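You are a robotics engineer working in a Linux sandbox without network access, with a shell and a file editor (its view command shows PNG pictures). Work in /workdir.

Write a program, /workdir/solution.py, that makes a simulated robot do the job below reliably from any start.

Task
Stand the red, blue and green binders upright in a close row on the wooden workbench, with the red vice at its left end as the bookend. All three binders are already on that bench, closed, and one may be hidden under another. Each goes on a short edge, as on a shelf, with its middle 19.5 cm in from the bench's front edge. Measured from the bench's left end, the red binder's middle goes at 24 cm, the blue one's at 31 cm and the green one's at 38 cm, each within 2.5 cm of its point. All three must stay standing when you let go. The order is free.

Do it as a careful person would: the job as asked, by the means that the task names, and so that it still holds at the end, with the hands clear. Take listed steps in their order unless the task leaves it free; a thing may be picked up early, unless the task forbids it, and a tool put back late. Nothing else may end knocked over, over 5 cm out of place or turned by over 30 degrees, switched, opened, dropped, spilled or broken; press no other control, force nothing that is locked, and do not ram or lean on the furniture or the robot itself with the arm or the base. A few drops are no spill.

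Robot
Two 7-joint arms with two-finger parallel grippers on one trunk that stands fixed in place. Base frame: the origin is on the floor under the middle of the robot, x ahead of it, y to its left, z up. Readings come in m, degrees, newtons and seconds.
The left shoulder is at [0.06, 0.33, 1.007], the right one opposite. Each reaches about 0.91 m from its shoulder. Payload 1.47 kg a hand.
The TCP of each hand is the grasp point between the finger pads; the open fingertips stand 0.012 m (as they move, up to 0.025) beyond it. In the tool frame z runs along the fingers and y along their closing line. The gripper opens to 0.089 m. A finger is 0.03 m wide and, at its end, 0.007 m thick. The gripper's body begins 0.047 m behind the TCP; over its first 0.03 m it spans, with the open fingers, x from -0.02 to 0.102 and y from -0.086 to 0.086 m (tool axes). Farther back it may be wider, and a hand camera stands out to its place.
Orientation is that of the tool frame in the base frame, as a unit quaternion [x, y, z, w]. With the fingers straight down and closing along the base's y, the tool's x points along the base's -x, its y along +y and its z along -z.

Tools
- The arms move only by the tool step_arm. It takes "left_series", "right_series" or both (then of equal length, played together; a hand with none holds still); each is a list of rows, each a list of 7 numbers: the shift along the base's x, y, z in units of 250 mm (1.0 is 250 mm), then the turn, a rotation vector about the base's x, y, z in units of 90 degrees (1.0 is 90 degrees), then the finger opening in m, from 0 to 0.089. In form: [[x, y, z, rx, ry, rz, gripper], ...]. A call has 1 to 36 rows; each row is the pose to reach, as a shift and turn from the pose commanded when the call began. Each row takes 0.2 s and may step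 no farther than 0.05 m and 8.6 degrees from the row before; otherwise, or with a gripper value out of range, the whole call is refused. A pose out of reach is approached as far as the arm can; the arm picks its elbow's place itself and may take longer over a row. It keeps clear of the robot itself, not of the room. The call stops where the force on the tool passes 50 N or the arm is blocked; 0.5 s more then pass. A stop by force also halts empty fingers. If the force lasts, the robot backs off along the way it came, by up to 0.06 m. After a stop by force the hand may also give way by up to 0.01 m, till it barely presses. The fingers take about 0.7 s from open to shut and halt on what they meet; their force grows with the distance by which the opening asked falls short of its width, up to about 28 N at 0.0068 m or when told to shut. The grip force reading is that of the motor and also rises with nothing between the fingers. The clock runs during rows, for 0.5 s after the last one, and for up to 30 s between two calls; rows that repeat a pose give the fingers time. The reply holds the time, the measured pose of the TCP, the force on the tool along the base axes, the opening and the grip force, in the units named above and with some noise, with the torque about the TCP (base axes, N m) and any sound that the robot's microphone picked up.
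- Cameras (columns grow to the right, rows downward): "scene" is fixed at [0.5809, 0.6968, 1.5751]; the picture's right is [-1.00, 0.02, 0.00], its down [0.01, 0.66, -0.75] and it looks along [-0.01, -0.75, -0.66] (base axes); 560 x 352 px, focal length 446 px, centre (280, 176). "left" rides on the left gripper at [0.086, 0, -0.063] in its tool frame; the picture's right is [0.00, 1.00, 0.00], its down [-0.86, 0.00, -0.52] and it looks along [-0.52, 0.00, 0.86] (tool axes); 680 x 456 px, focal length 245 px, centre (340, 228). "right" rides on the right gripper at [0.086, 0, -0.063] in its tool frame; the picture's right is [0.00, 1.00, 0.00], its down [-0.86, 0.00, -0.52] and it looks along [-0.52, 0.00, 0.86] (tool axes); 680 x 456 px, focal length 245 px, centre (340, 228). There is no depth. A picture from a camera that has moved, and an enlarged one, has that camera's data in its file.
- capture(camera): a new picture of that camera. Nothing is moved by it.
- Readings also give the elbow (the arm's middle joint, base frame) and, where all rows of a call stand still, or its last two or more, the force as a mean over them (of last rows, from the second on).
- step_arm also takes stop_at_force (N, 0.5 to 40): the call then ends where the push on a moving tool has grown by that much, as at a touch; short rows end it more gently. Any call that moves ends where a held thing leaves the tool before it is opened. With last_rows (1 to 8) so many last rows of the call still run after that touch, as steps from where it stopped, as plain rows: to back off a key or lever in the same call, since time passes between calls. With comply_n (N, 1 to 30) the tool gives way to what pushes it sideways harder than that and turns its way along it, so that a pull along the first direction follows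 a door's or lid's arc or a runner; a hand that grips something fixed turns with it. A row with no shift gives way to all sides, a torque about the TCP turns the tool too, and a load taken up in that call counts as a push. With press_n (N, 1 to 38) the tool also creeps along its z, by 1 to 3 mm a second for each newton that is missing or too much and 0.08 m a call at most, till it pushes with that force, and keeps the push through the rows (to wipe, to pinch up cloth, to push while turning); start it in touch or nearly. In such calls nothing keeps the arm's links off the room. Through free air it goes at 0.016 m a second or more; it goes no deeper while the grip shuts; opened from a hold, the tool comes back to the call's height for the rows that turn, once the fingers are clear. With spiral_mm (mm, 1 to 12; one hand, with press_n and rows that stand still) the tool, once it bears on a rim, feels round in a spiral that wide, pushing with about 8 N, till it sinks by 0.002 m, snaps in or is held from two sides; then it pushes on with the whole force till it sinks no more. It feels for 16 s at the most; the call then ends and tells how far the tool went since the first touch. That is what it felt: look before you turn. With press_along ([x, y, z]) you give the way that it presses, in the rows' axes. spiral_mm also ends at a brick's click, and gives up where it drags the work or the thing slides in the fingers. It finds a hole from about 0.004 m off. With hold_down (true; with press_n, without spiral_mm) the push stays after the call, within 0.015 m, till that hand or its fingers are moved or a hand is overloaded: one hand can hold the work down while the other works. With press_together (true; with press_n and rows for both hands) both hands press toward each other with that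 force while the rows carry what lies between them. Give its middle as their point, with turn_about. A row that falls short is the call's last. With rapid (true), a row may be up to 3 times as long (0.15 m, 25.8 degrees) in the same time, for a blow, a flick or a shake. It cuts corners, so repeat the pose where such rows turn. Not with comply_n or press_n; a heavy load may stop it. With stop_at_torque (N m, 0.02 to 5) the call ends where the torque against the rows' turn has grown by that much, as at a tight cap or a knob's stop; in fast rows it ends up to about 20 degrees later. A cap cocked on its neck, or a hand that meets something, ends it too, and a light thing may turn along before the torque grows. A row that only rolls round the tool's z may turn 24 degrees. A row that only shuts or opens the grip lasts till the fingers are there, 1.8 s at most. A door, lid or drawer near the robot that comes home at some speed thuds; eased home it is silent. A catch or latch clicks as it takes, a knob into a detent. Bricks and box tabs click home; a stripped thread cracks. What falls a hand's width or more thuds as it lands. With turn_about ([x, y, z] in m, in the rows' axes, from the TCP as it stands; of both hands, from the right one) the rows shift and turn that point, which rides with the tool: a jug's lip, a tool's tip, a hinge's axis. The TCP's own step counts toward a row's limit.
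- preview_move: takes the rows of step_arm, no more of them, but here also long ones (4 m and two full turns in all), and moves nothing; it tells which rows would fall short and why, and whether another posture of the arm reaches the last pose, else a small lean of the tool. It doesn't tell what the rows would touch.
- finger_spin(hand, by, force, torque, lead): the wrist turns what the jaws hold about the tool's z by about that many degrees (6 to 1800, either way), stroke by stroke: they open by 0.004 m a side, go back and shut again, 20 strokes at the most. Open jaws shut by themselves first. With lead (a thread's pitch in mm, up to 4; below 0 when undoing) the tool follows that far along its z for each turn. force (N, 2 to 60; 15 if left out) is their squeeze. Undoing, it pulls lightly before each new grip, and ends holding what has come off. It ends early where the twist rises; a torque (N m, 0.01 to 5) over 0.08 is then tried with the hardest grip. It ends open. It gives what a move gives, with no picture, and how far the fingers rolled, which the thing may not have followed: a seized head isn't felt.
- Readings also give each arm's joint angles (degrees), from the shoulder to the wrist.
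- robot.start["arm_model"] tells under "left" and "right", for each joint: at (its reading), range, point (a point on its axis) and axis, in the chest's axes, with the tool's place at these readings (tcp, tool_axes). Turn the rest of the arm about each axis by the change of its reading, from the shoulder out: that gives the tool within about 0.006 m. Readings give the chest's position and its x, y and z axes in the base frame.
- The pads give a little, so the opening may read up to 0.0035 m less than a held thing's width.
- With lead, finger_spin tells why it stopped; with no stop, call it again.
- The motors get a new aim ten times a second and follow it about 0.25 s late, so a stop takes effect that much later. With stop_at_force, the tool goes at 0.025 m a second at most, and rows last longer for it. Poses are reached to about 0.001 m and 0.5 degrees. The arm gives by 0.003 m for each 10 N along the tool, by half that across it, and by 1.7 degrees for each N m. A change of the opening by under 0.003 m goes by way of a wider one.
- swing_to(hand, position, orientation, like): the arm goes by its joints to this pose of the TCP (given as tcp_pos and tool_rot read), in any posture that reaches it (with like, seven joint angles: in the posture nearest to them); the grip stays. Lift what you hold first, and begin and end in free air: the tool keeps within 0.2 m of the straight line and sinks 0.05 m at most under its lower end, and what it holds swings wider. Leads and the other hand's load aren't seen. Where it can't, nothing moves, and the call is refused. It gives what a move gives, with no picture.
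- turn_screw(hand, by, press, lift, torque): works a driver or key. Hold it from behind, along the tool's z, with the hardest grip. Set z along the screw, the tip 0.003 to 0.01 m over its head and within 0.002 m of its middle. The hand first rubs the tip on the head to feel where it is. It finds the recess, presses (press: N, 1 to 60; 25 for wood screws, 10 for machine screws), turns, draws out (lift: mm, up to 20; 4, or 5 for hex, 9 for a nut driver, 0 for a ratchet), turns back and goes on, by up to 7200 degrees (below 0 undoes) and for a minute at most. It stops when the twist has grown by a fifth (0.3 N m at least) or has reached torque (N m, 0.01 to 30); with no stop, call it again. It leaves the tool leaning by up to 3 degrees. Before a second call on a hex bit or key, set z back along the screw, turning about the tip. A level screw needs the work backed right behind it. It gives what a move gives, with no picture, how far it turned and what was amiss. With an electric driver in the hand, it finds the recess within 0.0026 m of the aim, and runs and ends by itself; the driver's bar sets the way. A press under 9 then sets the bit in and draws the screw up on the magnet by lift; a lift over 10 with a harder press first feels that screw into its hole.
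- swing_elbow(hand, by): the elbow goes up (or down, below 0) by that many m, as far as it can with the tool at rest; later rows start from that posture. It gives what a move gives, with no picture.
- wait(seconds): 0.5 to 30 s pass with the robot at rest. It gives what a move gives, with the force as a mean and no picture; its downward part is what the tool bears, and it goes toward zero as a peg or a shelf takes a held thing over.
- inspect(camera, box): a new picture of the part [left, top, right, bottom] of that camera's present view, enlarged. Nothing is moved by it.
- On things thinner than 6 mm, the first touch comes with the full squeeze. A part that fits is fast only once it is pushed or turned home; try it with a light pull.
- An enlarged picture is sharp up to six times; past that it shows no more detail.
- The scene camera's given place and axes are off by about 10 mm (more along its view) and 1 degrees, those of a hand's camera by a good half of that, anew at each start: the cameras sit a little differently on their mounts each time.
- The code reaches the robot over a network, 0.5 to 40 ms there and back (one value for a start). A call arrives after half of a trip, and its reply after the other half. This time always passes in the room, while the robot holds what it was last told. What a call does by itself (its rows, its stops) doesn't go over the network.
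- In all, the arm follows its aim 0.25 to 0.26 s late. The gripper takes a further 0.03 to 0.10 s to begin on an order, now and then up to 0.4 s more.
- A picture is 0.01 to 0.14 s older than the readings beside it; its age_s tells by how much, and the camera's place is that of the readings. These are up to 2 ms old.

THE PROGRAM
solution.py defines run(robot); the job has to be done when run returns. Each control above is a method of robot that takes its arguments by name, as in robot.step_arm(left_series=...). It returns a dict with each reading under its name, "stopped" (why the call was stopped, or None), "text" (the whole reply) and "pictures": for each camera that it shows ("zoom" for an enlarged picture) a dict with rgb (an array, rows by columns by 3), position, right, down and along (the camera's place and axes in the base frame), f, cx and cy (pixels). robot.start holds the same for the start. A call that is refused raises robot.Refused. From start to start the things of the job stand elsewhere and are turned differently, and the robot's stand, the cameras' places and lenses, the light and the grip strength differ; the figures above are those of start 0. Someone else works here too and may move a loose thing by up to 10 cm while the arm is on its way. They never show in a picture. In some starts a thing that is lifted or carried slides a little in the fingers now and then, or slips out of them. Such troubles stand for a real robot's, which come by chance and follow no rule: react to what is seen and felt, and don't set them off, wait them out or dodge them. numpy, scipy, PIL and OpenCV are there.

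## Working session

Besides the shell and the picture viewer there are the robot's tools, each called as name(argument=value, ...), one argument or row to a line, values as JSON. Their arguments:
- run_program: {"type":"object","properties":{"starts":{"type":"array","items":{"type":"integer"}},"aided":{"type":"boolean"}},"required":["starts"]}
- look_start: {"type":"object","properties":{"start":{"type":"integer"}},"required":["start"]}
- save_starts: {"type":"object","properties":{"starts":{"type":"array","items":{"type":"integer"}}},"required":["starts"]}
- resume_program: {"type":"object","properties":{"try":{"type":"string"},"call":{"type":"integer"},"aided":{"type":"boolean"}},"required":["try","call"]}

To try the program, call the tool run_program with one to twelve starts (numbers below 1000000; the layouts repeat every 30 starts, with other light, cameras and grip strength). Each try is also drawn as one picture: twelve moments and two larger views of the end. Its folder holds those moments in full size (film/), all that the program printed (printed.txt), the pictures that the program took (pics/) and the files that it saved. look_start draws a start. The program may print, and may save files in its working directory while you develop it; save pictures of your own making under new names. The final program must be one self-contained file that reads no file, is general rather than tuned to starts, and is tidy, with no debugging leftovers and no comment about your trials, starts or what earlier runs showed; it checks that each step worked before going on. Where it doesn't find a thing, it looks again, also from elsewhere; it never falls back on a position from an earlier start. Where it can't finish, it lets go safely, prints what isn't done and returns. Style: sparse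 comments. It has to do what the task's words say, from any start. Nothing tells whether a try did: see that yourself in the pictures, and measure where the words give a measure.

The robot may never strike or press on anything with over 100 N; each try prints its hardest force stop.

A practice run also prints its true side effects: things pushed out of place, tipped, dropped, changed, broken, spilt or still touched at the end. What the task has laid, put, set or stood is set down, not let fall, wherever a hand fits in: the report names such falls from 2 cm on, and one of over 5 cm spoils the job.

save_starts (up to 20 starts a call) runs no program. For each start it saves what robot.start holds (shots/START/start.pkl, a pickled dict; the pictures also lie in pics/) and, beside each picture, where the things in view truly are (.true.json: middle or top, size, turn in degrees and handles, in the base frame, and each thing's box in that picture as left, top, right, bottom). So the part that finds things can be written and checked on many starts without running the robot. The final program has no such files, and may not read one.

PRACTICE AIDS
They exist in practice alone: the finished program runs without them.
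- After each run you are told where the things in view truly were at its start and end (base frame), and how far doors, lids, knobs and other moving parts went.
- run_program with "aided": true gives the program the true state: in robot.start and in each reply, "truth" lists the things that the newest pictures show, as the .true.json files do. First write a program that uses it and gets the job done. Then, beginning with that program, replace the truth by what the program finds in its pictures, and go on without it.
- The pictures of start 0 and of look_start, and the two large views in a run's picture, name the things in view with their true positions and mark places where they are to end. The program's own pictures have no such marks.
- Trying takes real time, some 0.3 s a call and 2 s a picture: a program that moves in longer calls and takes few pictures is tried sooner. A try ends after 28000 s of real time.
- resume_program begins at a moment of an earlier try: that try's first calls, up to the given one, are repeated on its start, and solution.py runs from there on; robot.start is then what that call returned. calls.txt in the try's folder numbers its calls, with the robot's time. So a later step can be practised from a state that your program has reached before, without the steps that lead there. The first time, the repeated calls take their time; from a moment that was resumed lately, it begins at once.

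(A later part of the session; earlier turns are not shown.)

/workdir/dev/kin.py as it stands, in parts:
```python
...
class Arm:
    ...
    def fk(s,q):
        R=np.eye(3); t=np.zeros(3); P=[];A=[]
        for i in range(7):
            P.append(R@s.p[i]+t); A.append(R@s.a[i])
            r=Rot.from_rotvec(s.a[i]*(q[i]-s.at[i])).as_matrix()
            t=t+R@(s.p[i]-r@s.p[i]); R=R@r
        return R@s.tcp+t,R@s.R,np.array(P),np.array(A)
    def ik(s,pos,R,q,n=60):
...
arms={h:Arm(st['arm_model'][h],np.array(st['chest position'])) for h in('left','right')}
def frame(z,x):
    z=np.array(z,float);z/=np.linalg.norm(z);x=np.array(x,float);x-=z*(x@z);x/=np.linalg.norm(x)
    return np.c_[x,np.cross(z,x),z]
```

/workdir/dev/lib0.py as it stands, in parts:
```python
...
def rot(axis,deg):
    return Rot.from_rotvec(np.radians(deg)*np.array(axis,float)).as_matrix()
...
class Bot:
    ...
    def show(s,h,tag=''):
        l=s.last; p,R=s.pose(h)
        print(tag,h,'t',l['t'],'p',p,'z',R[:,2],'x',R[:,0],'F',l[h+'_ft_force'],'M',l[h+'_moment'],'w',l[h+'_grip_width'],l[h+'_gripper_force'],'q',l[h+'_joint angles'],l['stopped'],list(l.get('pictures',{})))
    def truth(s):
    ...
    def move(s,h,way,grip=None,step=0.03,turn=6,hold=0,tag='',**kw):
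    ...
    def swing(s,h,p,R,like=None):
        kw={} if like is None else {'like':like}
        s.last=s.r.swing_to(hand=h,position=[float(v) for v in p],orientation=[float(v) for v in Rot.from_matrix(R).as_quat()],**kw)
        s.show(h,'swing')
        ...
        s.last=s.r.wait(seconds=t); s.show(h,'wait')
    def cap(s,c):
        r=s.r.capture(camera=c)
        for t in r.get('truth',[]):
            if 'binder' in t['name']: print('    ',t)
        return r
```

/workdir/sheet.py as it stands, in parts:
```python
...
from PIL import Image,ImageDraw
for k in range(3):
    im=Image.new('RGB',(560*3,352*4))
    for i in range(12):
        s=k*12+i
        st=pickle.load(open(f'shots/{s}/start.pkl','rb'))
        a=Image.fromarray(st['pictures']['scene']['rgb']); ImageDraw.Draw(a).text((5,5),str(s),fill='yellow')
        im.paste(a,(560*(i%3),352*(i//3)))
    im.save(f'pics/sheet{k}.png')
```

View /workdir/runs/004_start0/film.png

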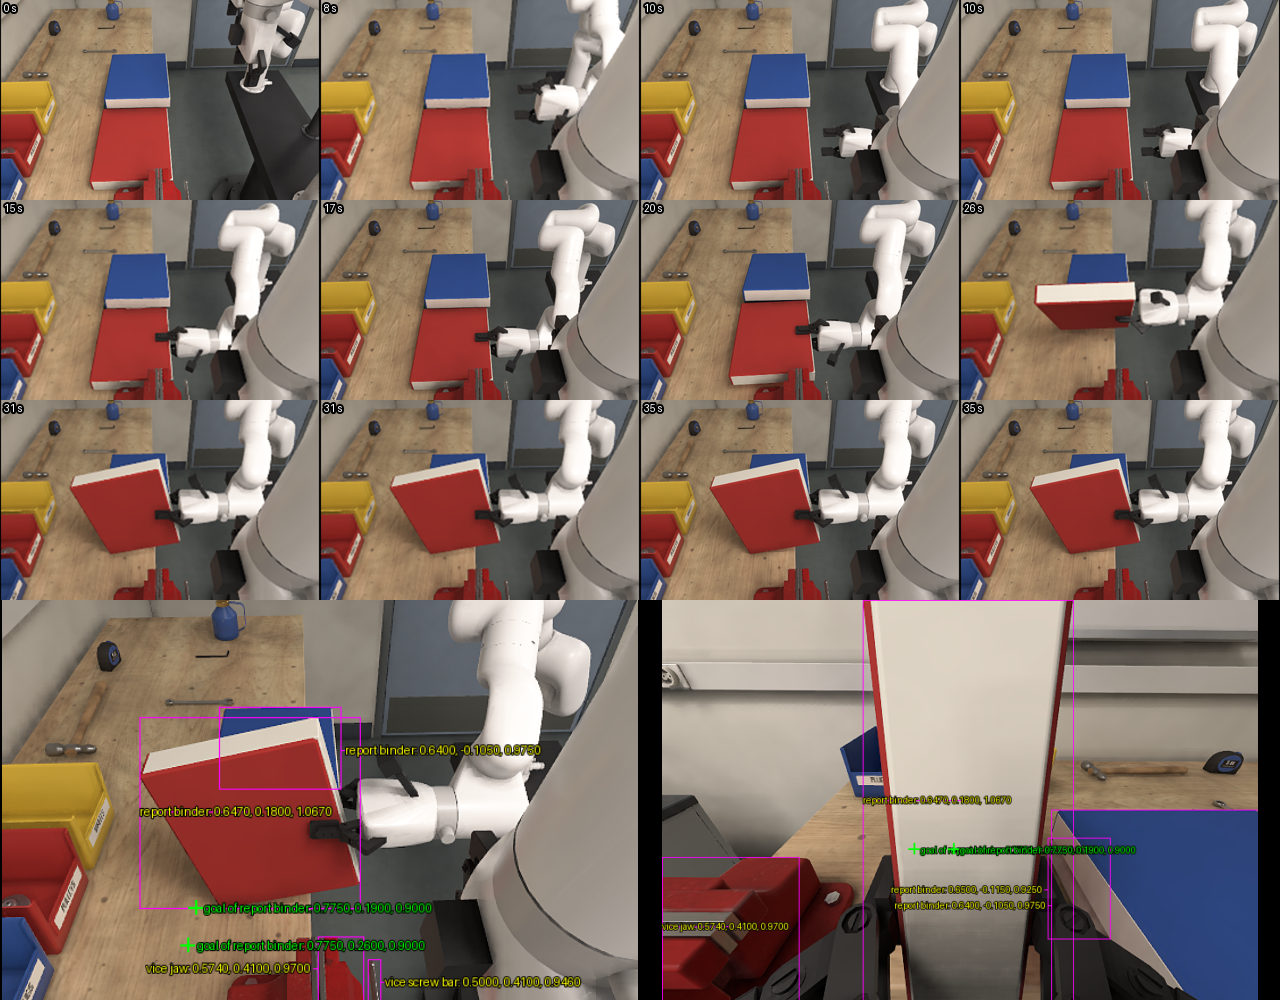

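```bash
cd /workdir; cat > dev/k2.py <<'E'
from kin import *
np.set_printoptions(precision=2,suppress=True,linewidth=200)
def rz(d): return Rot.from_euler('z',d,degrees=True).as_matrix()
def ry(d): return Rot.from_euler('y',d,degrees=True).as_matrix()
def rx(d): return Rot.from_euler('x',d,degrees=True).as_matrix()
UP=frame((1,0,0),(0,0,1)); FL=frame((1,0,0),(0,1,0)); FR=frame((1,0,0),(0,-1,0)); DN=frame((1,0,0),(0,0,-1))
def show(h,pos,R,like,tag=''):
    q=arms[h].ik(np.array(pos),R,np.radians(like),200)
    if q is None: print(tag,h,pos,None);return
    P=arms[h].fk(q)[2]
    print(tag,h,pos,np.degrees(q).round(),'el',P[3],'w',P[4],P[6])
for x in(0.40,0.5,0.6):
    show('right',(x,-0.15,1.33),ry(60)@UP,[40,0,0,80,0,80,40],'view')
    show('left',(x,0.2,1.33),ry(60)@UP,[40,0,0,80,0,80,40],'view')
for x in(0.55,0.65,0.75):
  for p in (90,70,55):
    show('right',(x,-0.105,1.01),ry(p)@UP,[30,20,0,90,0,70,30],f'drag{p}')
for x in(0.35,0.41,0.55):
  for y in(-0.205,-0.105,-0.035):
    for yaw in(0,-20):
        show('left',(x,y,0.975),rz(yaw)@FR,[73,38,-8,104,-106,71,55],f'blue{yaw}')
for x in (0.41,0.58,0.68):
  for y in (-0.2,0.02,0.19):
    show('left',(x,y,1.045),DN,[60,20,-8,120,-130,60,-20],'place')
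E
cd dev; python3 k2.py
```

```text
view right (0.4, -0.15, 1.33) [ 39. -23.   0.  88. -18.  91.  35.] el [ 0.01 -0.37  1.3 ] w [ 0.22 -0.19  1.51] [ 0.33 -0.15  1.46]
view left (0.4, 0.2, 1.33) [ 37. -28.  -3.  92. -17.  90.  30.] el [-0.01  0.39  1.29] w [0.22 0.24 1.51] [0.33 0.2  1.46]
view right (0.5, -0.15, 1.33) [ 36.  -8.  -5.  75. -15.  87.  28.] el [ 0.07 -0.33  1.3 ] w [ 0.32 -0.19  1.51] [ 0.43 -0.15  1.46]
view left (0.5, 0.2, 1.33) [ 33. -12.  -9.  79. -14.  85.  22.] el [0.05 0.34 1.3 ] w [0.32 0.23 1.51] [0.43 0.2  1.46]
view right (0.6, -0.15, 1.33) [30. 14. -9. 49. -8. 90. 19.] el [ 0.17 -0.28  1.28] w [ 0.41 -0.17  1.51] [ 0.53 -0.15  1.46]
view left (0.6, 0.2, 1.33) [ 27.   8. -13.  56.  -6.  87.  14.] el [0.15 0.3  1.29] w [0.41 0.22 1.51] [0.53 0.2  1.46]
drag90 right (0.55, -0.105, 1.01) [26. 12. -2. 95.  0. 73. 24.] el [ 0.16 -0.28  1.28] w [ 0.48 -0.14  1.26] [ 0.55 -0.1   1.16]
drag70 right (0.55, -0.105, 1.01) [ 31.  -1.  -3. 116. -13.  47.  35.] el [ 0.1  -0.31  1.3 ] w [ 0.41 -0.15  1.22] [ 0.5  -0.1   1.15]
drag55 right (0.55, -0.105, 1.01) [ 31.  -6.  -3. 129. -33.  30.  53.] el [ 0.08 -0.32  1.3 ] w [ 0.37 -0.17  1.19] [ 0.46 -0.1   1.13]
drag90 right (0.65, -0.105, 1.01) [23. 34. -3. 63.  2. 83. 20.] el [ 0.25 -0.25  1.22] w [ 0.58 -0.13  1.26] [ 0.65 -0.1   1.16]
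drag70 right (0.65, -0.105, 1.01) [27. 17. -5. 95. -8. 50. 27.] el [ 0.18 -0.27  1.27] w [ 0.5  -0.14  1.22] [ 0.6  -0.1   1.15]
drag55 right (0.65, -0.105, 1.01) [ 31.  10.  -8. 110. -25.  29.  42.] el [ 0.15 -0.28  1.29] w [ 0.46 -0.16  1.18] [ 0.56 -0.1   1.13]
drag90 right (0.75, -0.105, 1.01) None
drag70 right (0.75, -0.105, 1.01) [23. 38. -4. 62. -4. 61. 21.] el [ 0.27 -0.25  1.2 ] w [ 0.6  -0.13  1.22] [ 0.7  -0.1   1.15]
drag55 right (0.75, -0.105, 1.01) [ 26.  28.  -8.  86. -14.  34.  30.] el [ 0.23 -0.25  1.24] w [ 0.55 -0.14  1.17] [ 0.66 -0.1   1.13]
blue0 left (0.35, -0.205, 0.975) [ 86.  31.  -1. 106. -93.  86.  48.] el [0.07 0.13 1.23] w [ 0.1  -0.15  1.03] [ 0.2  -0.2   0.97]
blue-20 left (0.35, -0.205, 0.975) [  84.   20.   -4.  123. -114.   71.   57.] el [0.08 0.18 1.26] w [ 0.13 -0.08  1.04] [ 0.21 -0.15  0.97]
blue0 left (0.35, -0.105, 0.975) [ 86.  17.  -2. 128. -95.  86.  55.] el [0.07 0.2  1.27] w [ 0.1  -0.06  1.04] [ 0.2  -0.1   0.97]
blue-20 left (0.35, -0.105, 0.975) [  83.    5.   -6.  143. -118.   73.   63.] el [0.07 0.25 1.29] w [0.13 0.01 1.04] [ 0.21 -0.05  0.97]
blue0 left (0.35, -0.035, 0.975) [ 85.   6.  -3. 142. -96.  86.  59.] el [0.07 0.25 1.29] w [0.1  0.   1.04] [ 0.2  -0.03  0.97]
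blue-20 left (0.35, -0.035, 0.975) [  82.   -6.   -7.  156. -122.   74.   65.] el [0.07 0.31 1.3 ] w [0.13 0.08 1.04] [0.21 0.02 0.97]
blue0 left (0.41, -0.205, 0.975) [ 81.  33.  -4. 104. -97.  80.  47.] el [0.09 0.13 1.23] w [ 0.16 -0.15  1.03] [ 0.26 -0.2   0.97]
blue-20 left (0.41, -0.205, 0.975) [  79.   22.   -7.  119. -120.   66.   59.] el [0.1  0.17 1.26] w [ 0.19 -0.08  1.04] [ 0.27 -0.15  0.97]
blue0 left (0.41, -0.105, 0.975) [  81.   18.   -6.  126. -101.   80.   55.] el [0.09 0.19 1.27] w [ 0.16 -0.06  1.04] [ 0.26 -0.1   0.97]
blue-20 left (0.41, -0.105, 0.975) [  78.    8.  -10.  139. -127.   68.   65.] el [0.09 0.24 1.29] w [0.19 0.01 1.04] [ 0.27 -0.05  0.97]
blue0 left (0.41, -0.035, 0.975) [  80.    8.   -8.  140. -105.   80.   59.] el [0.08 0.24 1.29] w [0.16 0.   1.04] [ 0.26 -0.03  0.97]
blue-20 left (0.41, -0.035, 0.975) [  76.   -2.  -13.  151. -133.   69.   68.] el [0.08 0.29 1.3 ] w [0.19 0.08 1.05] [0.27 0.02 0.97]
blue0 left (0.55, -0.205, 0.975) [  70.   41.   -9.   90. -105.   66.   45.] el [0.15 0.12 1.19] w [ 0.3  -0.15  1.03] [ 0.4  -0.2   0.97]
blue-20 left (0.55, -0.205, 0.975) [  67.   32.  -12.  103. -131.   52.   63.] el [0.15 0.15 1.23] w [ 0.33 -0.09  1.04] [ 0.41 -0.15  0.97]
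blue0 left (0.55, -0.105, 0.975) [  69.   27.  -12.  112. -112.   66.   56.] el [0.14 0.17 1.24] w [ 0.3  -0.06  1.04] [ 0.4  -0.1   0.97]
blue-20 left (0.55, -0.105, 0.975) [  66.   20.  -16.  122. -142.   55.   72.] el [0.13 0.2  1.26] w [0.33 0.   1.05] [ 0.41 -0.05  0.97]
blue0 left (0.55, -0.035, 0.975) [  68.   19.  -15.  125. -119.   65.   61.] el [0.13 0.2  1.27] w [0.3  0.   1.04] [ 0.4  -0.03  0.97]
blue-20 left (0.55, -0.035, 0.975) [  64.   13.  -20.  133. -150.   56.   77.] el [0.13 0.24 1.28] w [0.32 0.07 1.05] [0.41 0.02 0.97]
place left (0.41, -0.2, 1.045) [ 76.  25.   2. 105. -98.  81. -50.] el [0.1  0.17 1.25] w [ 0.16 -0.14  1.09] [ 0.26 -0.2   1.05]
place left (0.41, 0.02, 1.045) [  71.  -12.   -2.  149. -106.   76.  -40.] el [0.06 0.34 1.3 ] w [0.16 0.07 1.1 ] [0.26 0.02 1.05]
place left (0.41, 0.19, 1.045) [  53.  -51.  -12.  176. -126.   60.  -48.] el [-0.05  0.49  1.23] w [0.16 0.25 1.1 ] [0.26 0.19 1.05]
place left (0.58, -0.2, 1.045) [  64.   36.   -5.   87. -106.   63.  -52.] el [0.16 0.14 1.21] w [ 0.33 -0.14  1.09] [ 0.43 -0.2   1.05]
place left (0.58, 0.02, 1.045) [  57.    6.  -13.  128. -125.   58.  -34.] el [0.12 0.27 1.29] w [0.33 0.06 1.11] [0.43 0.02 1.05]
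place left (0.58, 0.19, 1.045) [  47.  -11.  -24.  146. -150.   52.  -25.] el [0.07 0.35 1.3 ] w [0.33 0.22 1.11] [0.43 0.19 1.05]
place left (0.68, -0.2, 1.045) [  55.   49.   -7.   67. -105.   53.  -58.] el [0.21 0.12 1.16] w [ 0.43 -0.14  1.09] [ 0.53 -0.2   1.05]
place left (0.68, 0.02, 1.045) [  50.   20.  -16.  110. -130.   48.  -32.] el [0.17 0.23 1.27] w [0.43 0.06 1.11] [0.53 0.02 1.05]
place left (0.68, 0.19, 1.045) [  42.    7.  -25.  126. -155.   44.  -15.] el [0.14 0.29 1.29] w [0.43 0.21 1.12] [0.53 0.19 1.05]
```

```bash
cd /workdir; cat > dev/e2.py <<'E'
X,Y,Z=np.eye(3)
UP=frame((1,0,0),(0,0,1)); FL=frame((1,0,0),(0,1,0)); FR=frame((1,0,0),(0,-1,0)); DN=frame((1,0,0),(0,0,-1))
def binders(r): return [t for t in r.get('truth',[]) if 'binder' in t['name']]
def look(b,near,cams=('scene',)):
    out=[]
    for c in cams: out+=binders(b.r.capture(camera=c))
    print('   look',[(t['centre'],t['tilt'],t['yaw']) for t in out])
    t=min(out,key=lambda t:np.linalg.norm(np.array(t['centre'])-near))
    return np.array(t['centre'])
def erect(b,h,c,Rg,hh,ye=None):
    g=np.array([-0.115+0.022,hh,0])
    b.move(h,[(c+g-0.06*X,Rg)],grip=0.089,tag='pre')
    c2=look(b,c,(h,))
    if np.linalg.norm(c2-c)>0.003: print('MOVED',c2-c); return None
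    b.move(h,[(c+g,Rg)],stop_at_force=5,tag='in')
    b.move(h,[(None,None)],grip=0,hold=2,tag='shut')
    z0=c[2]-0.025
    way=[]
    def pose(th,ph,y,z0):
        R=rot(Y,ph)@rot(X,th)
        cz=z0+np.abs(R[2])@np.array([0.115,0.145,0.025])+0.002
        return np.array([c[0],y,cz])+R@g,R@Rg
    if ye is None:
        b.move(h,[pose(th,0,c[1],z0) for th in range(0,91,5)],tag='rolled',hold=2)
        y=c[1]
    else:
        b.move(h,[pose(th,25*(th/90)**2,c[1],z0) for th in range(0,91,5)],tag='rolled',hold=2)
        look(b,c)
        b.move(h,[pose(90,25,ye,z0),pose(90,25,ye,0.9)],step=0.015,tag='stepped',hold=2)
        look(b,c)
        b.move(h,[pose(90,ph,ye,0.9) for ph in (20,15,10,5,0)],turn=3,tag='unpitched',hold=2)
        y=ye
    p,R=b.pose(h)
    b.move(h,[(p-0.003*Z,None)],hold=2,tag='down')
    return look(b,np.array([c[0],y,1.045]))
def slide(b,h,c,goal):
    p,R=b.pose(h)
    p=p+0.003*Z
    b.move(h,[(p,None),(p+(goal-c)*np.array([0,1,0]),None)],step=0.015,hold=3,tag='slid y')
    b.move(h,[(p+(goal-c)*np.array([1,1,0]),None)],step=0.015,hold=3,tag='slid x')
    look(b,goal)
    p,R=b.pose(h)
    b.move(h,[(p-0.003*Z,None)],hold=3,tag='down')
    b.move(h,[(None,None)],grip=0.058,hold=3,tag='open')
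    look(b,goal,('scene',h))
    p,R=b.pose(h)
    b.move(h,[(p-0.07*X,None)],step=0.015,tag='out')
    look(b,goal)
def run(robot):
    b=Bot(robot)
    tr=robot.start['truth']
    bs=sorted([np.array(t['centre']) for t in binders(robot.start)],key=lambda c:(-c[1]))
    red,blue,green=bs
    X0=red[0]-0.07; Y0=red[1]+0.32
    b.swing('left',(0.45,0.3,1.35),rot(Y,60)@UP,like=[33,-12,-9,79,-14,85,22])
    b.swing('right',(0.45,-0.2,1.33),rot(Y,60)@UP,like=[36,-8,-5,75,-15,87,28])
    b.cap('left');b.cap('right')
    blue=look(b,blue)
    b.move('right',[(blue+(0,0,0.07),rot(Y,80)@UP)],grip=0.08)
    b.move('right',[(blue+(0,0,0.025),None)],stop_at_force=4)
    b.move('right',[(None,None)],press_n=15,hold=4)
    p,R=b.pose('right')
    b.move('right',[(p+(-0.015,-0.005,0),None)],press_n=15,step=0.004)
    look(b,blue)
    b.move('right',[(p+(-0.035,-0.01,0),None)],press_n=15,step=0.004)
    b.move('right',[(p+(-0.035,0,0.15),None),((0.42,-0.1,1.25),None)])
    blue=look(b,blue)
    red=look(b,red)
    b.swing('right',(red[0]-0.2,red[1],1.12),FL,like=[47,35,20,112,-118,83,54])
    c=erect(b,'right',red,FL,0)
    if c is None: return
    slide(b,'right',c,np.array([X0+0.195,Y0-0.24,1.045]))
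    b.move('right',[((0.42,0.05,1.15),None),((0.42,-0.1,1.3),rot(Y,30)@UP),((0.42,-0.35,1.35),rot(Y,60)@UP)],grip=0.089)
    b.move('left',[((0.40,0.15,1.35),None)])
    blue=look(b,blue)
    Rg=rot(Z,-15)@FR
    b.swing('left',(blue[0]-0.17,blue[1]+0.07,1.15),Rg,like=[79,22,-7,119,-120,66,59])
    c=erect(b,'left',blue,Rg,0.07,Y0-0.40)
    if c is None: return
    slide(b,'left',c,np.array([X0+0.195,Y0-0.31,1.045]))
    green=look(b,green)
    b.move('left',[((green[0]-0.17,green[1],1.05),FR)],grip=0.089)
    c=erect(b,'left',green,FR,0)
    if c is None: return
    slide(b,'left',c,np.array([X0+0.195,Y0-0.38,1.045]))
E
sed -i "s/def cap(s,c):/def cap(s,c):\n        return s.r.capture(camera=c)/" dev/lib0.py
cat dev/lib0.py dev/e2.py > solution.py
```

```text
(no output)
```

run_program(
  starts=[22],
  aided=true,
)

```text
start 22: the program ran to its end; ended at 91 s after 59 calls; force stops 1, the hardest at 54 N; side effects: binder s1 is still touched; picture: runs/005_start22/film.png
truly, at the start (base frame, m): report binder middle [0.55, 0.08, 0.925], turned 26.0 degrees; fitting bench top top [0.805, -0.35, 0.9], turned -90.0 degrees; report binder middle [0.54, -0.205, 0.975], turned 50.0 degrees; report binder middle [0.55, -0.215, 0.925], turned 20.0 degrees; vice screw bar middle [0.4, 0.31, 0.946], turned to -0.0 degrees (shut 0.0, open 200.0); vice jaw middle [0.474, 0.31, 0.97], slid to -0.0 (shut 0.0, open 0.08)
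truly, at the end (base frame, m): report binder middle [0.691, 0.167, 1.045], turned 89.0 degrees; fitting bench top top [0.805, -0.35, 0.9], turned -90.0 degrees; report binder middle [0.507, -0.129, 0.925], turned -13.0 degrees; report binder middle [0.631, -0.439, 0.925], turned -136.0 degrees; left fitting bench drawer middle [0.678, -0.021, 0.778], slid to 0.0 (shut 0.0, open 0.415)
truly, parts that move: vice screw bar turns from 0 (shut) to 200 (open) degrees: -0 at the start, -0 to -0 on the way, -0 at the end; vice jaw slides from 0 (shut) to 80 (open) mm: -0 at the start, -0 to -0 on the way, -0 at the end; left fitting bench drawer slides from 0 (shut) to 415 (open) mm: 0 at the start, 0 to 0 on the way, 0 at the end
 measured one []
down left t 73.9 p [ 0.4452 -0.0065  1.1337] z [ 0.9359  0.0094 -0.3521] x [-0.3521  0.004  -0.9359] F [-0.5, 0.4, -7.6] M [0.03, 0.53, 0.0] w 0.05 28.2 q [50.7, -17.1, 7.0, 130.3, -78.9, 52.7, -76.4] None []
   look [([0.675, 0.16, 1.045], 0, 90.0), ([0.512, -0.006, 1.09], 26, 90.0), ([0.583, -0.22, 0.925], 90, -113.0)]
slid y left t 77.4 p [0.4446 0.0891 1.1376] z [ 0.9399  0.0154 -0.3411] x [-0.3412  0.0059 -0.94  ] F [-1.2, 0.1, -7.4] M [-0.03, 0.56, 0.02] w 0.05 28.5 q [47.2, -33.5, 0.2, 143.9, -81.7, 45.1, -81.3] None []
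slid x left t 80.7 p [0.6071 0.0902 1.135 ] z [ 0.9398  0.0198 -0.3411] x [-0.3413  0.0066 -0.9399] F [-3.1, 0.3, -7.6] M [0.02, 0.52, 0.16] w 0.05 27.7 q [39.2, -6.8, -10.4, 120.6, -93.2, 28.5, -77.3] None []
   look [([0.69, 0.168, 1.045], 1, 89.0), ([0.675, 0.091, 1.092], 25, 91.0), ([0.583, -0.22, 0.925], 90, -113.0)]
down left t 82.0 p [0.6079 0.09   1.133 ] z [ 0.9399  0.017  -0.3411] x [-0.3413  0.0071 -0.9399] F [-1.1, -0.8, -6.6] M [0.04, 0.53, 0.12] w 0.05 28.3 q [39.1, -6.6, -10.4, 120.6, -93.7, 28.4, -76.7] None []
open left t 83.6 p [0.6071 0.0892 1.1383] z [ 0.9424  0.0116 -0.3344] x [-0.3344  0.0009 -0.9424] F [-4.1, -0.1, 0.7] M [-0.01, 0.04, 0.1] w 0.0584 1.5 q [39.1, -6.9, -10.4, 120.5, -93.9, 28.3, -76.5] None []
   look [([0.691, 0.169, 1.045], 1, 89.0), ([0.658, 0.091, 1.075], 20, 91.0), ([0.583, -0.22, 0.925], 90, -113.0), ([0.691, 0.169, 1.045], 1, 89.0), ([0.658, 0.091, 1.075], 20, 91.0), ([0.583, -0.22, 0.925], 90, -113.0)]
out left t 85.1 p [0.5372 0.09   1.1333] z [ 0.9424  0.0105 -0.3344] x [-0.3344  0.0025 -0.9424] F [-1.2, 0.1, -2.4] M [-0.07, -0.13, -0.04] w 0.0577 0.1 q [44.6, -18.6, -8.8, 132.4, -92.5, 35.6, -76.3] None []
   look [([0.691, 0.167, 1.045], 0, 89.0), ([0.61, 0.091, 1.049], 2, 91.0), ([0.583, -0.22, 0.925], 90, -113.0)]
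   look [([0.691, 0.167, 1.045], 0, 89.0), ([0.61, 0.091, 1.049], 2, 91.0), ([0.583, -0.22, 0.925], 90, -113.0)]
 left t 88.9 p [ 0.4143 -0.221   1.0517] z [ 1.    -0.002 -0.006] x [-0.002 -1.     0.004] F [0.1, 0.0, -3.6] M [-0.03, 0.11, 0.01] w 0.0888 0.8 q [65.5, 28.1, 15.2, 99.6, -102.1, 85.0, 36.9] None []
pre left t 91.2 p [ 0.4302 -0.2189  0.9233] z [ 1.    -0.004  0.008] x [-0.004 -1.    -0.004] F [0.1, 0.3, -0.3] M [-0.02, 0.03, 0.03] w 0.0888 0.0 q [66.4, 42.3, 12.4, 98.3, -106.7, 87.2, 49.1] None []
   look [([0.691, 0.167, 1.045], 0, 89.0), ([0.507, -0.129, 0.925], 90, -13.0), ([0.631, -0.439, 0.925], 90, -136.0)]
MOVED [-0.076  0.091  0.   ]
```

```bash
cd /workdir/runs/005_start22; cut -c1-290 printed.txt | head -48
```

```text
swing left t 3.7 p [0.45   0.3001 1.3505] z [ 0.5003  0.0049 -0.8659] x [0.8659 0.0028 0.5003] F [0.3, -0.4, 0.2] M [-0.04, 0.05, 0.0] w 0.0888 0.1 q [22.2, -23.0, -9.0, 84.5, -10.2, 88.8, 10.8] None []
swing right t 7.6 p [ 0.45   -0.2005  1.3304] z [ 0.5041 -0.0025 -0.8637] x [ 0.8637 -0.0014  0.5041] F [1.1, 1.2, -0.5] M [-0.03, 0.02, 0.01] w 0.0889 0.1 q [26.4, -20.5, -0.3, 86.7, -13.1, 86.4, 23.9] None []
   look [([0.55, 0.08, 0.925], 90, 26.0), ([0.54, -0.205, 0.975], 90, 50.0), ([0.55, -0.215, 0.925], 90, 20.0)]
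 right t 10.2 p [ 0.5423 -0.2035  1.0443] z [ 0.1694 -0.002  -0.9855] x [0.9855 0.0002 0.1694] F [-0.5, 0.6, 0.3] M [-0.01, -0.04, -0.01] w 0.0801 0.2 q [23.5, -3.8, -7.4, 111.0, -3.7, 63.4, 17.4] None []
 right t 12.3 p [ 0.5406 -0.2045  1.0177] z [ 0.1694  0.     -0.9855] x [0.9855 0.     0.1694] F [-0.3, 0.0, 0.6] M [0.01, 0.0, 0.02] w 0.0801 0.2 q [23.2, -3.6, -7.3, 115.1, -3.7, 59.0, 17.5] stopped in row 2 (right hand): the force on the tool changed by as much as was asked; the command
 right t 13.8 p [ 0.5411 -0.2038  1.0166] z [ 0.1734 -0.002  -0.9849] x [0.9849 0.0002 0.1734] F [-7.0, -0.7, 14.3] M [-0.15, 0.3, -0.01] w 0.0827 7.5 q [23.2, -3.4, -7.2, 115.2, -3.8, 58.7, 17.7] None []
 right t 15.1 p [ 0.5331 -0.2083  1.0167] z [ 0.1892  0.0157 -0.9818] x [ 0.9819 -0.0035  0.1892] F [8.4, 1.9, 14.5] M [0.26, 0.04, -0.15] w 0.0823 5.9 q [22.9, -6.1, -7.4, 118.4, -3.4, 56.8, 17.2] None []
   look [([0.55, 0.08, 0.925], 90, 23.0), ([0.54, -0.205, 0.975], 90, 13.0), ([0.55, -0.215, 0.925], 90, 12.0)]
 right t 16.7 p [ 0.519  -0.2117  1.0159] z [ 0.1873  0.0172 -0.9821] x [ 0.9823 -0.0097  0.1872] F [-1.3, -0.3, 3.4] M [-0.02, 0.08, 0.0] w 0.081 0.1 q [22.8, -8.7, -7.1, 121.3, -3.6, 56.7, 17.9] stopped in row 6 (right hand): the held thing left the tool; the commanded pose is now the me
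 right t 19.6 p [ 0.4202 -0.1009  1.2477] z [ 0.1871  0.0152 -0.9822] x [ 0.9823 -0.0095  0.187 ] F [0.6, 0.4, -0.2] M [0.03, 0.03, 0.01] w 0.0798 0.0 q [28.6, -9.1, 6.1, 82.3, -4.5, 97.3, 34.3] None []
   look [([0.55, 0.08, 0.925], 90, 27.0), ([0.54, -0.205, 0.975], 90, 50.0), ([0.55, -0.215, 0.925], 90, 20.0)]
   look [([0.55, 0.08, 0.925], 90, 27.0), ([0.54, -0.205, 0.975], 90, 50.0), ([0.55, -0.215, 0.925], 90, 20.0)]
swing right t 22.2 p [0.3496 0.08   1.12  ] z [1.    0.001 0.001] x [-0.001  1.     0.001] F [-0.7, -0.4, 0.3] M [-0.02, 0.07, -0.01] w 0.0798 0.1 q [74.0, -4.7, 8.7, 130.7, -93.9, 83.7, 36.4] None []
pre right t 24.2 p [0.3992 0.0805 0.9251] z [ 1.    -0.     0.002] x [-0.     1.     0.002] F [-0.2, 0.6, 0.5] M [-0.01, -0.02, -0.02] w 0.089 0.1 q [73.0, 22.1, 3.4, 130.2, -102.9, 84.8, 62.7] None []
   look [([0.55, 0.08, 0.925], 90, 27.0), ([0.54, -0.205, 0.975], 90, 50.0), ([0.55, -0.215, 0.925], 90, 20.0)]
in right t 27.0 p [0.4569 0.0814 0.9232] z [1. 0. 0.] x [0. 1. 0.] F [0.3, -0.1, 0.1] M [0.01, 0.0, -0.03] w 0.089 0.1 q [68.1, 24.6, 0.2, 126.1, -109.2, 79.6, 62.4] None []
shut right t 28.6 p [0.4565 0.0814 0.9249] z [1. 0. 0.] x [0. 1. 0.] F [-0.9, -1.2, 2.1] M [0.36, -0.76, 0.15] w 0.0501 28.2 q [68.1, 24.5, 0.2, 126.1, -109.2, 79.7, 62.2] None []
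rolled right t 33.3 p [0.4553 0.0782 1.0465] z [ 1.     -0.0014  0.    ] x [0.     0.0071 1.    ] F [-0.9, -1.6, -2.2] M [-0.06, 0.33, 0.0] w 0.0501 27.9 q [63.5, 7.5, 4.2, 127.7, -106.5, 74.8, 136.9] None []
down right t 34.4 p [0.4554 0.0784 1.0464] z [ 1.     -0.0014  0.    ] x [0.     0.0071 1.    ] F [-1.8, -2.9, 3.2] M [-0.04, -0.29, -0.41] w 0.0501 27.8 q [63.5, 7.6, 4.2, 127.6, -106.6, 74.9, 136.9] None []
   look [([0.548, 0.078, 1.045], 0, 90.0), ([0.539, -0.206, 0.975], 90, -1.0), ([0.55, -0.215, 0.925], 90, -2.0)]
slid y right t 37.7 p [0.4571 0.1601 1.0466] z [ 1.      0.0071 -0.0028] x [ 0.0028 -0.0014  1.    ] F [-1.6, 0.0, -3.4] M [0.09, 0.08, -0.03] w 0.0501 27.5 q [65.1, 19.8, 6.5, 111.3, -104.3, 76.9, 132.3] None []
slid x right t 40.6 p [0.5827 0.1607 1.0482] z [ 1.     -0.0014 -0.0085] x [0.0085 0.0042 1.    ] F [0.0, -0.7, -7.4] M [0.03, 0.6, -0.07] w 0.0501 27.5 q [58.0, 29.5, -0.6, 96.1, -109.7, 63.7, 130.0] None []
   look [([0.676, 0.16, 1.046], 1, 90.0), ([0.539, -0.206, 0.975], 90, -1.0), ([0.55, -0.215, 0.925], 90, -2.0)]
down right t 41.9 p [0.5821 0.1605 1.047 ] z [1. 0. 0.] x [-0.      0.0028  1.    ] F [-0.6, 0.4, -5.3] M [0.08, 0.35, 0.0] w 0.0501 27.6 q [58.2, 29.7, -0.7, 96.4, -110.3, 64.1, 130.8] None []
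open right t 44.2 p [0.5806 0.1601 1.0467] z [1. 0. 0.] x [-0.      0.0028  1.    ] F [0.1, 0.5, 0.0] M [-0.02, -0.03, 0.07] w 0.0575 0.0 q [58.2, 29.5, -0.7, 96.7, -110.3, 64.2, 130.9] None []
   look [([0.675, 0.16, 1.045], 0, 90.0), ([0.539, -0.206, 0.975], 90, -1.0), ([0.55, -0.215, 0.925], 90, -2.0), ([0.675, 0.16, 1.045], 0, 90.0), ([0.539, -0.206, 0.975], 90, -1.0), ([0.55, -0.215, 0.925], 90, -2.0)]
out right t 45.8 p [0.5116 0.1604 1.047 ] z [ 1.      0.0057 -0.    ] x [-0.      0.0028  1.    ] F [0.4, 0.5, -0.5] M [0.02, 0.04, 0.0] w 0.0575 0.1 q [62.8, 23.5, 2.1, 105.9, -107.3, 71.1, 131.9] None []
   look [([0.675, 0.16, 1.045], 0, 90.0), ([0.539, -0.206, 0.975], 90, -1.0), ([0.55, -0.215, 0.925], 90, -2.0)]
 right t 50.9 p [ 0.418  -0.3507  1.351 ] z [ 0.4986  0.0005 -0.8668] x [0.8668 0.0019 0.4986] F [0.5, 0.1, -0.3] M [0.02, -0.02, 0.0] w 0.0887 0.0 q [71.2, -40.1, -28.4, 85.4, -39.5, 102.6, 26.3] None []
 left t 52.6 p [0.4009 0.1498 1.3507] z [ 0.5003  0.0063 -0.8659] x [0.8659 0.0004 0.5003] F [-0.4, 0.5, 0.6] M [0.01, 0.02, -0.02] w 0.0888 0.1 q [23.8, -20.2, 10.1, 81.2, -13.1, 93.4, 30.5] None []
   look [([0.675, 0.16, 1.045], 0, 90.0), ([0.539, -0.206, 0.975], 90, -1.0), ([0.55, -0.215, 0.925], 90, -2.0)]
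swing left t 55.3 p [ 0.3684 -0.136   1.1501] z [ 0.9659 -0.2588  0.0009] x [-0.2588 -0.9659 -0.0011] F [0.2, 0.2, 0.1] M [0.0, -0.03, 0.01] w 0.0888 0.0 q [70.1, -6.4, 5.5, 127.5, -105.8, 64.8, 34.8] None []
pre left t 57.1 p [ 0.3863 -0.1351  0.9743] z [ 0.9665 -0.2568  0.0011] x [-0.2568 -0.9665  0.0009] F [1.3, -0.2, -0.2] M [-0.02, 0.01, 0.03] w 0.0888 0.0 q [73.2, 13.7, 1.9, 132.1, -115.7, 74.2, 59.5] None []
   look [([0.675, 0.16, 1.045], 0, 90.0), ([0.539, -0.206, 0.975], 90, -1.0), ([0.55, -0.215, 0.925], 90, -2.0)]
in left t 59.5 p [ 0.4208 -0.1352  0.9745] z [ 0.9653 -0.2609 -0.0071] x [-0.2609 -0.9654 -0.0001] F [0.0, 0.1, 0.3] M [0.02, -0.01, 0.0] w 0.0888 0.1 q [69.9, 15.0, 0.0, 129.7, -119.7, 70.2, 59.8] stopped in row 2 (left hand): the force on the tool changed by as much as was asked; the com
shut left t 61.0 p [ 0.419  -0.1351  0.9749] z [ 0.9644 -0.2645  0.0011] x [-0.2645 -0.9644  0.0009] F [-2.7, 0.4, -0.6] M [-0.18, -0.73, 0.14] w 0.05 27.6 q [70.0, 14.9, 0.2, 130.0, -119.9, 70.7, 60.2] None []
rolled left t 65.7 p [ 0.4866 -0.2086  1.2357] z [ 0.7678 -0.0127 -0.6406] x [-0.6407 -0.0059 -0.7678] F [-0.8, -1.9, -1.6] M [-0.36, -0.05, -0.31] w 0.0501 28.0 q [62.2, 29.5, 5.1, 50.9, -48.0, 77.9, -112.8] None []
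   look [([0.675, 0.16, 1.045], 0, 90.0), ([0.585, -0.219, 1.125], 19, 86.0), ([0.583, -0.22, 0.925], 90, -165.0)]
stepped left t 70.3 p [0.4814 0.0026 1.2157] z [ 0.7957 -0.     -0.6057] x [-0.6057 -0.0134 -0.7956] F [-2.3, 4.3, 30.2] M [0.34, -0.37, 0.05] w 0.05 28.1 q [53.7, -13.6, -2.4, 109.8, -49.2, 56.0, -109.6] None []
   look [([0.675, 0.16, 1.045], 0, 90.0), ([0.533, 0.004, 1.085], 42, 92.0), ([0.583, -0.22, 0.925], 90, -113.0)]
unpitched left t 72.8 p [ 0.4436 -0.0076  1.1337] z [ 0.9324  0.0104 -0.3614] x [-0.3615  0.0096 -0.9323] F [-0.7, -0.4, -8.8] M [-0.05, 0.39, 0.02] w 0.05 28.2 q [50.9, -17.2, 7.0, 130.2, -78.0, 52.8, -77.2] stopped in row 10 (left hand): the force on the tool passed its limit at 54 N (th
down left t 73.9 p [ 0.4452 -0.0065  1.1337] z [ 0.9359  0.0094 -0.3521] x [-0.3521  0.004  -0.9359] F [-0.5, 0.4, -7.6] M [0.03, 0.53, 0.0] w 0.05 28.2 q [50.7, -17.1, 7.0, 130.3, -78.9, 52.7, -76.4] None []
   look [([0.675, 0.16, 1.045], 0, 90.0), ([0.512, -0.006, 1.09], 26, 90.0), ([0.583, -0.22, 0.925], 90, -113.0)]
slid y left t 77.4 p [0.4446 0.0891 1.1376] z [ 0.9399  0.0154 -0.3411] x [-0.3412  0.0059 -0.94  ] F [-1.2, 0.1, -7.4] M [-0.03, 0.56, 0.02] w 0.05 28.5 q [47.2, -33.5, 0.2, 143.9, -81.7, 45.1, -81.3] None []
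slid x left t 80.7 p [0.6071 0.0902 1.135 ] z [ 0.9398  0.0198 -0.3411] x [-0.3413  0.0066 -0.9399] F [-3.1, 0.3, -7.6] M [0.02, 0.52, 0.16] w 0.05 27.7 q [39.2, -6.8, -10.4, 120.6, -93.2, 28.5, -77.3] None []
   look [([0.69, 0.168, 1.045], 1, 89.0), ([0.675, 0.091, 1.092], 25, 91.0), ([0.583, -0.22, 0.925], 90, -113.0)]
down left t 82.0 p [0.6079 0.09   1.133 ] z [ 0.9399  0.017  -0.3411] x [-0.3413  0.0071 -0.9399] F [-1.1, -0.8, -6.6] M [0.04, 0.53, 0.12] w 0.05 28.3 q [39.1, -6.6, -10.4, 120.6, -93.7, 28.4, -76.7] None []
open left t 83.6 p [0.6071 0.0892 1.1383] z [ 0.9424  0.0116 -0.3344] x [-0.3344  0.0009 -0.9424] F [-4.1, -0.1, 0.7] M [-0.01, 0.04, 0.1] w 0.0584 1.5 q [39.1, -6.9, -10.4, 120.5, -93.9, 28.3, -76.5] None []
```

View /workdir/runs/005_start22/film.png

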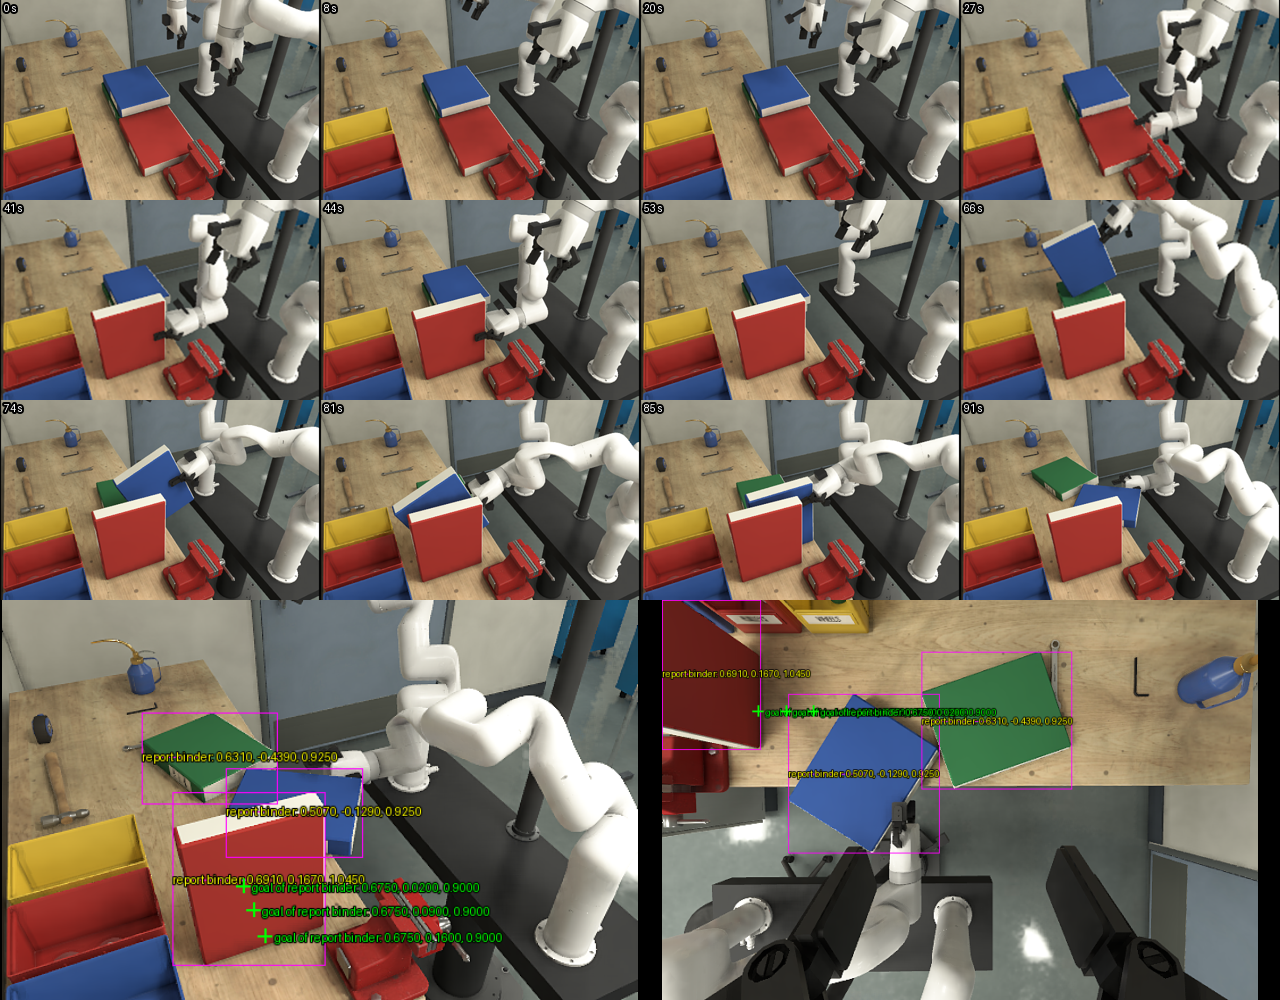

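```bash
cd /workdir; python3 - <<'E'
s=open('dev/e2.py').read()
a=s.index("    b.move('right',[(blue+(0,0,0.07)"); z=s.index("    blue=look(b,blue)\n    red=look")
s=s[:a]+'''    for k in range(3):
        b.move('right',[(blue+(0.16,0,0.08),rot(Y,65)@UP)],grip=0.089)
        c=look(b,blue,('right',))
        if np.linalg.norm(c-blue)<0.003: break
        print('MOVED before hook',c-blue); blue=c
    b.move('right',[(blue+(0.16,0,0.013),None)],stop_at_force=4)
    d=X0+0.02-blue[0]
    b.move('right',[(blue+(0.137+d/2,0,0.013),None)],step=0.005,tag='half')
    b.move('right',[(blue+(0.137+d,0,0.013),None)],step=0.005,tag='pulled')
    b.move('right',[(blue+(0.15+d,0,0.02),None),(blue+(0.15+d,0,0.12),None),((0.42,-0.1,1.25),None)])
'''+s[z:]
s=s.replace('''        return np.array([c[0],y,cz])+R@g,R@Rg''','''        cx=c[0]+0.115-(rot(Y,ph)@np.array([0.115,0,-0.145*np.sin(np.radians(th))]))[0]
        return np.array([cx,y,cz])+R@g,R@Rg''')
s=s.replace('''    b.move(h,[(c+g-0.06*X,Rg)],grip=0.089,tag='pre')
    c2=look(b,c,(h,))
    if np.linalg.norm(c2-c)>0.003: print('MOVED',c2-c); return None
    b.move(h,[(c+g,Rg)],stop_at_force=5,tag='in')
''','''    b.move(h,[(c+g-0.06*X,Rg)],grip=0.089,tag='pre')
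    c2=look(b,c,(h,))
    if np.linalg.norm(c2-c)>0.003: print('MOVED',c2-c); return None
    if b.move(h,[(c+g,Rg)],stop_at_force=5,tag='in')['stopped']: look(b,c); print('BLOCKED'); return None
''')
s=s.replace("    p,R=b.pose(h)\n    b.move(h,[(p-0.003*Z,None)],hold=2,tag='down')\n    return look(b,np.array([c[0],y,1.045]))","    c2=look(b,np.array([c[0],y,1.045]))\n    if np.linalg.norm(c2-(c[0],y,1.045))>0.012: print('OFF',c2-(c[0],y,1.045)); return None\n    return c2")
s=s.replace("    p=p+0.003*Z\n","")
s=s.replace("b.move('left',[((green[0]-0.17,green[1],1.05),FR)],grip=0.089)","p,R=b.pose('left');b.move('left',[((X0-0.02,Y0-0.40,1.1),None),((green[0]-0.17,green[1],1.05),FR)],grip=0.089)")
open('dev/e2.py','w').write(s)
E
sed -i "s/,l\['stopped'\],list(l.get('pictures',{})))/,l['stopped'],[k for k in l['text'].split('\\\\n') if not k.startswith(('left_','right_','t:','chest','stopped'))])/" dev/lib0.py
cat dev/lib0.py dev/e2.py > solution.py
```

```text
(no output)
```

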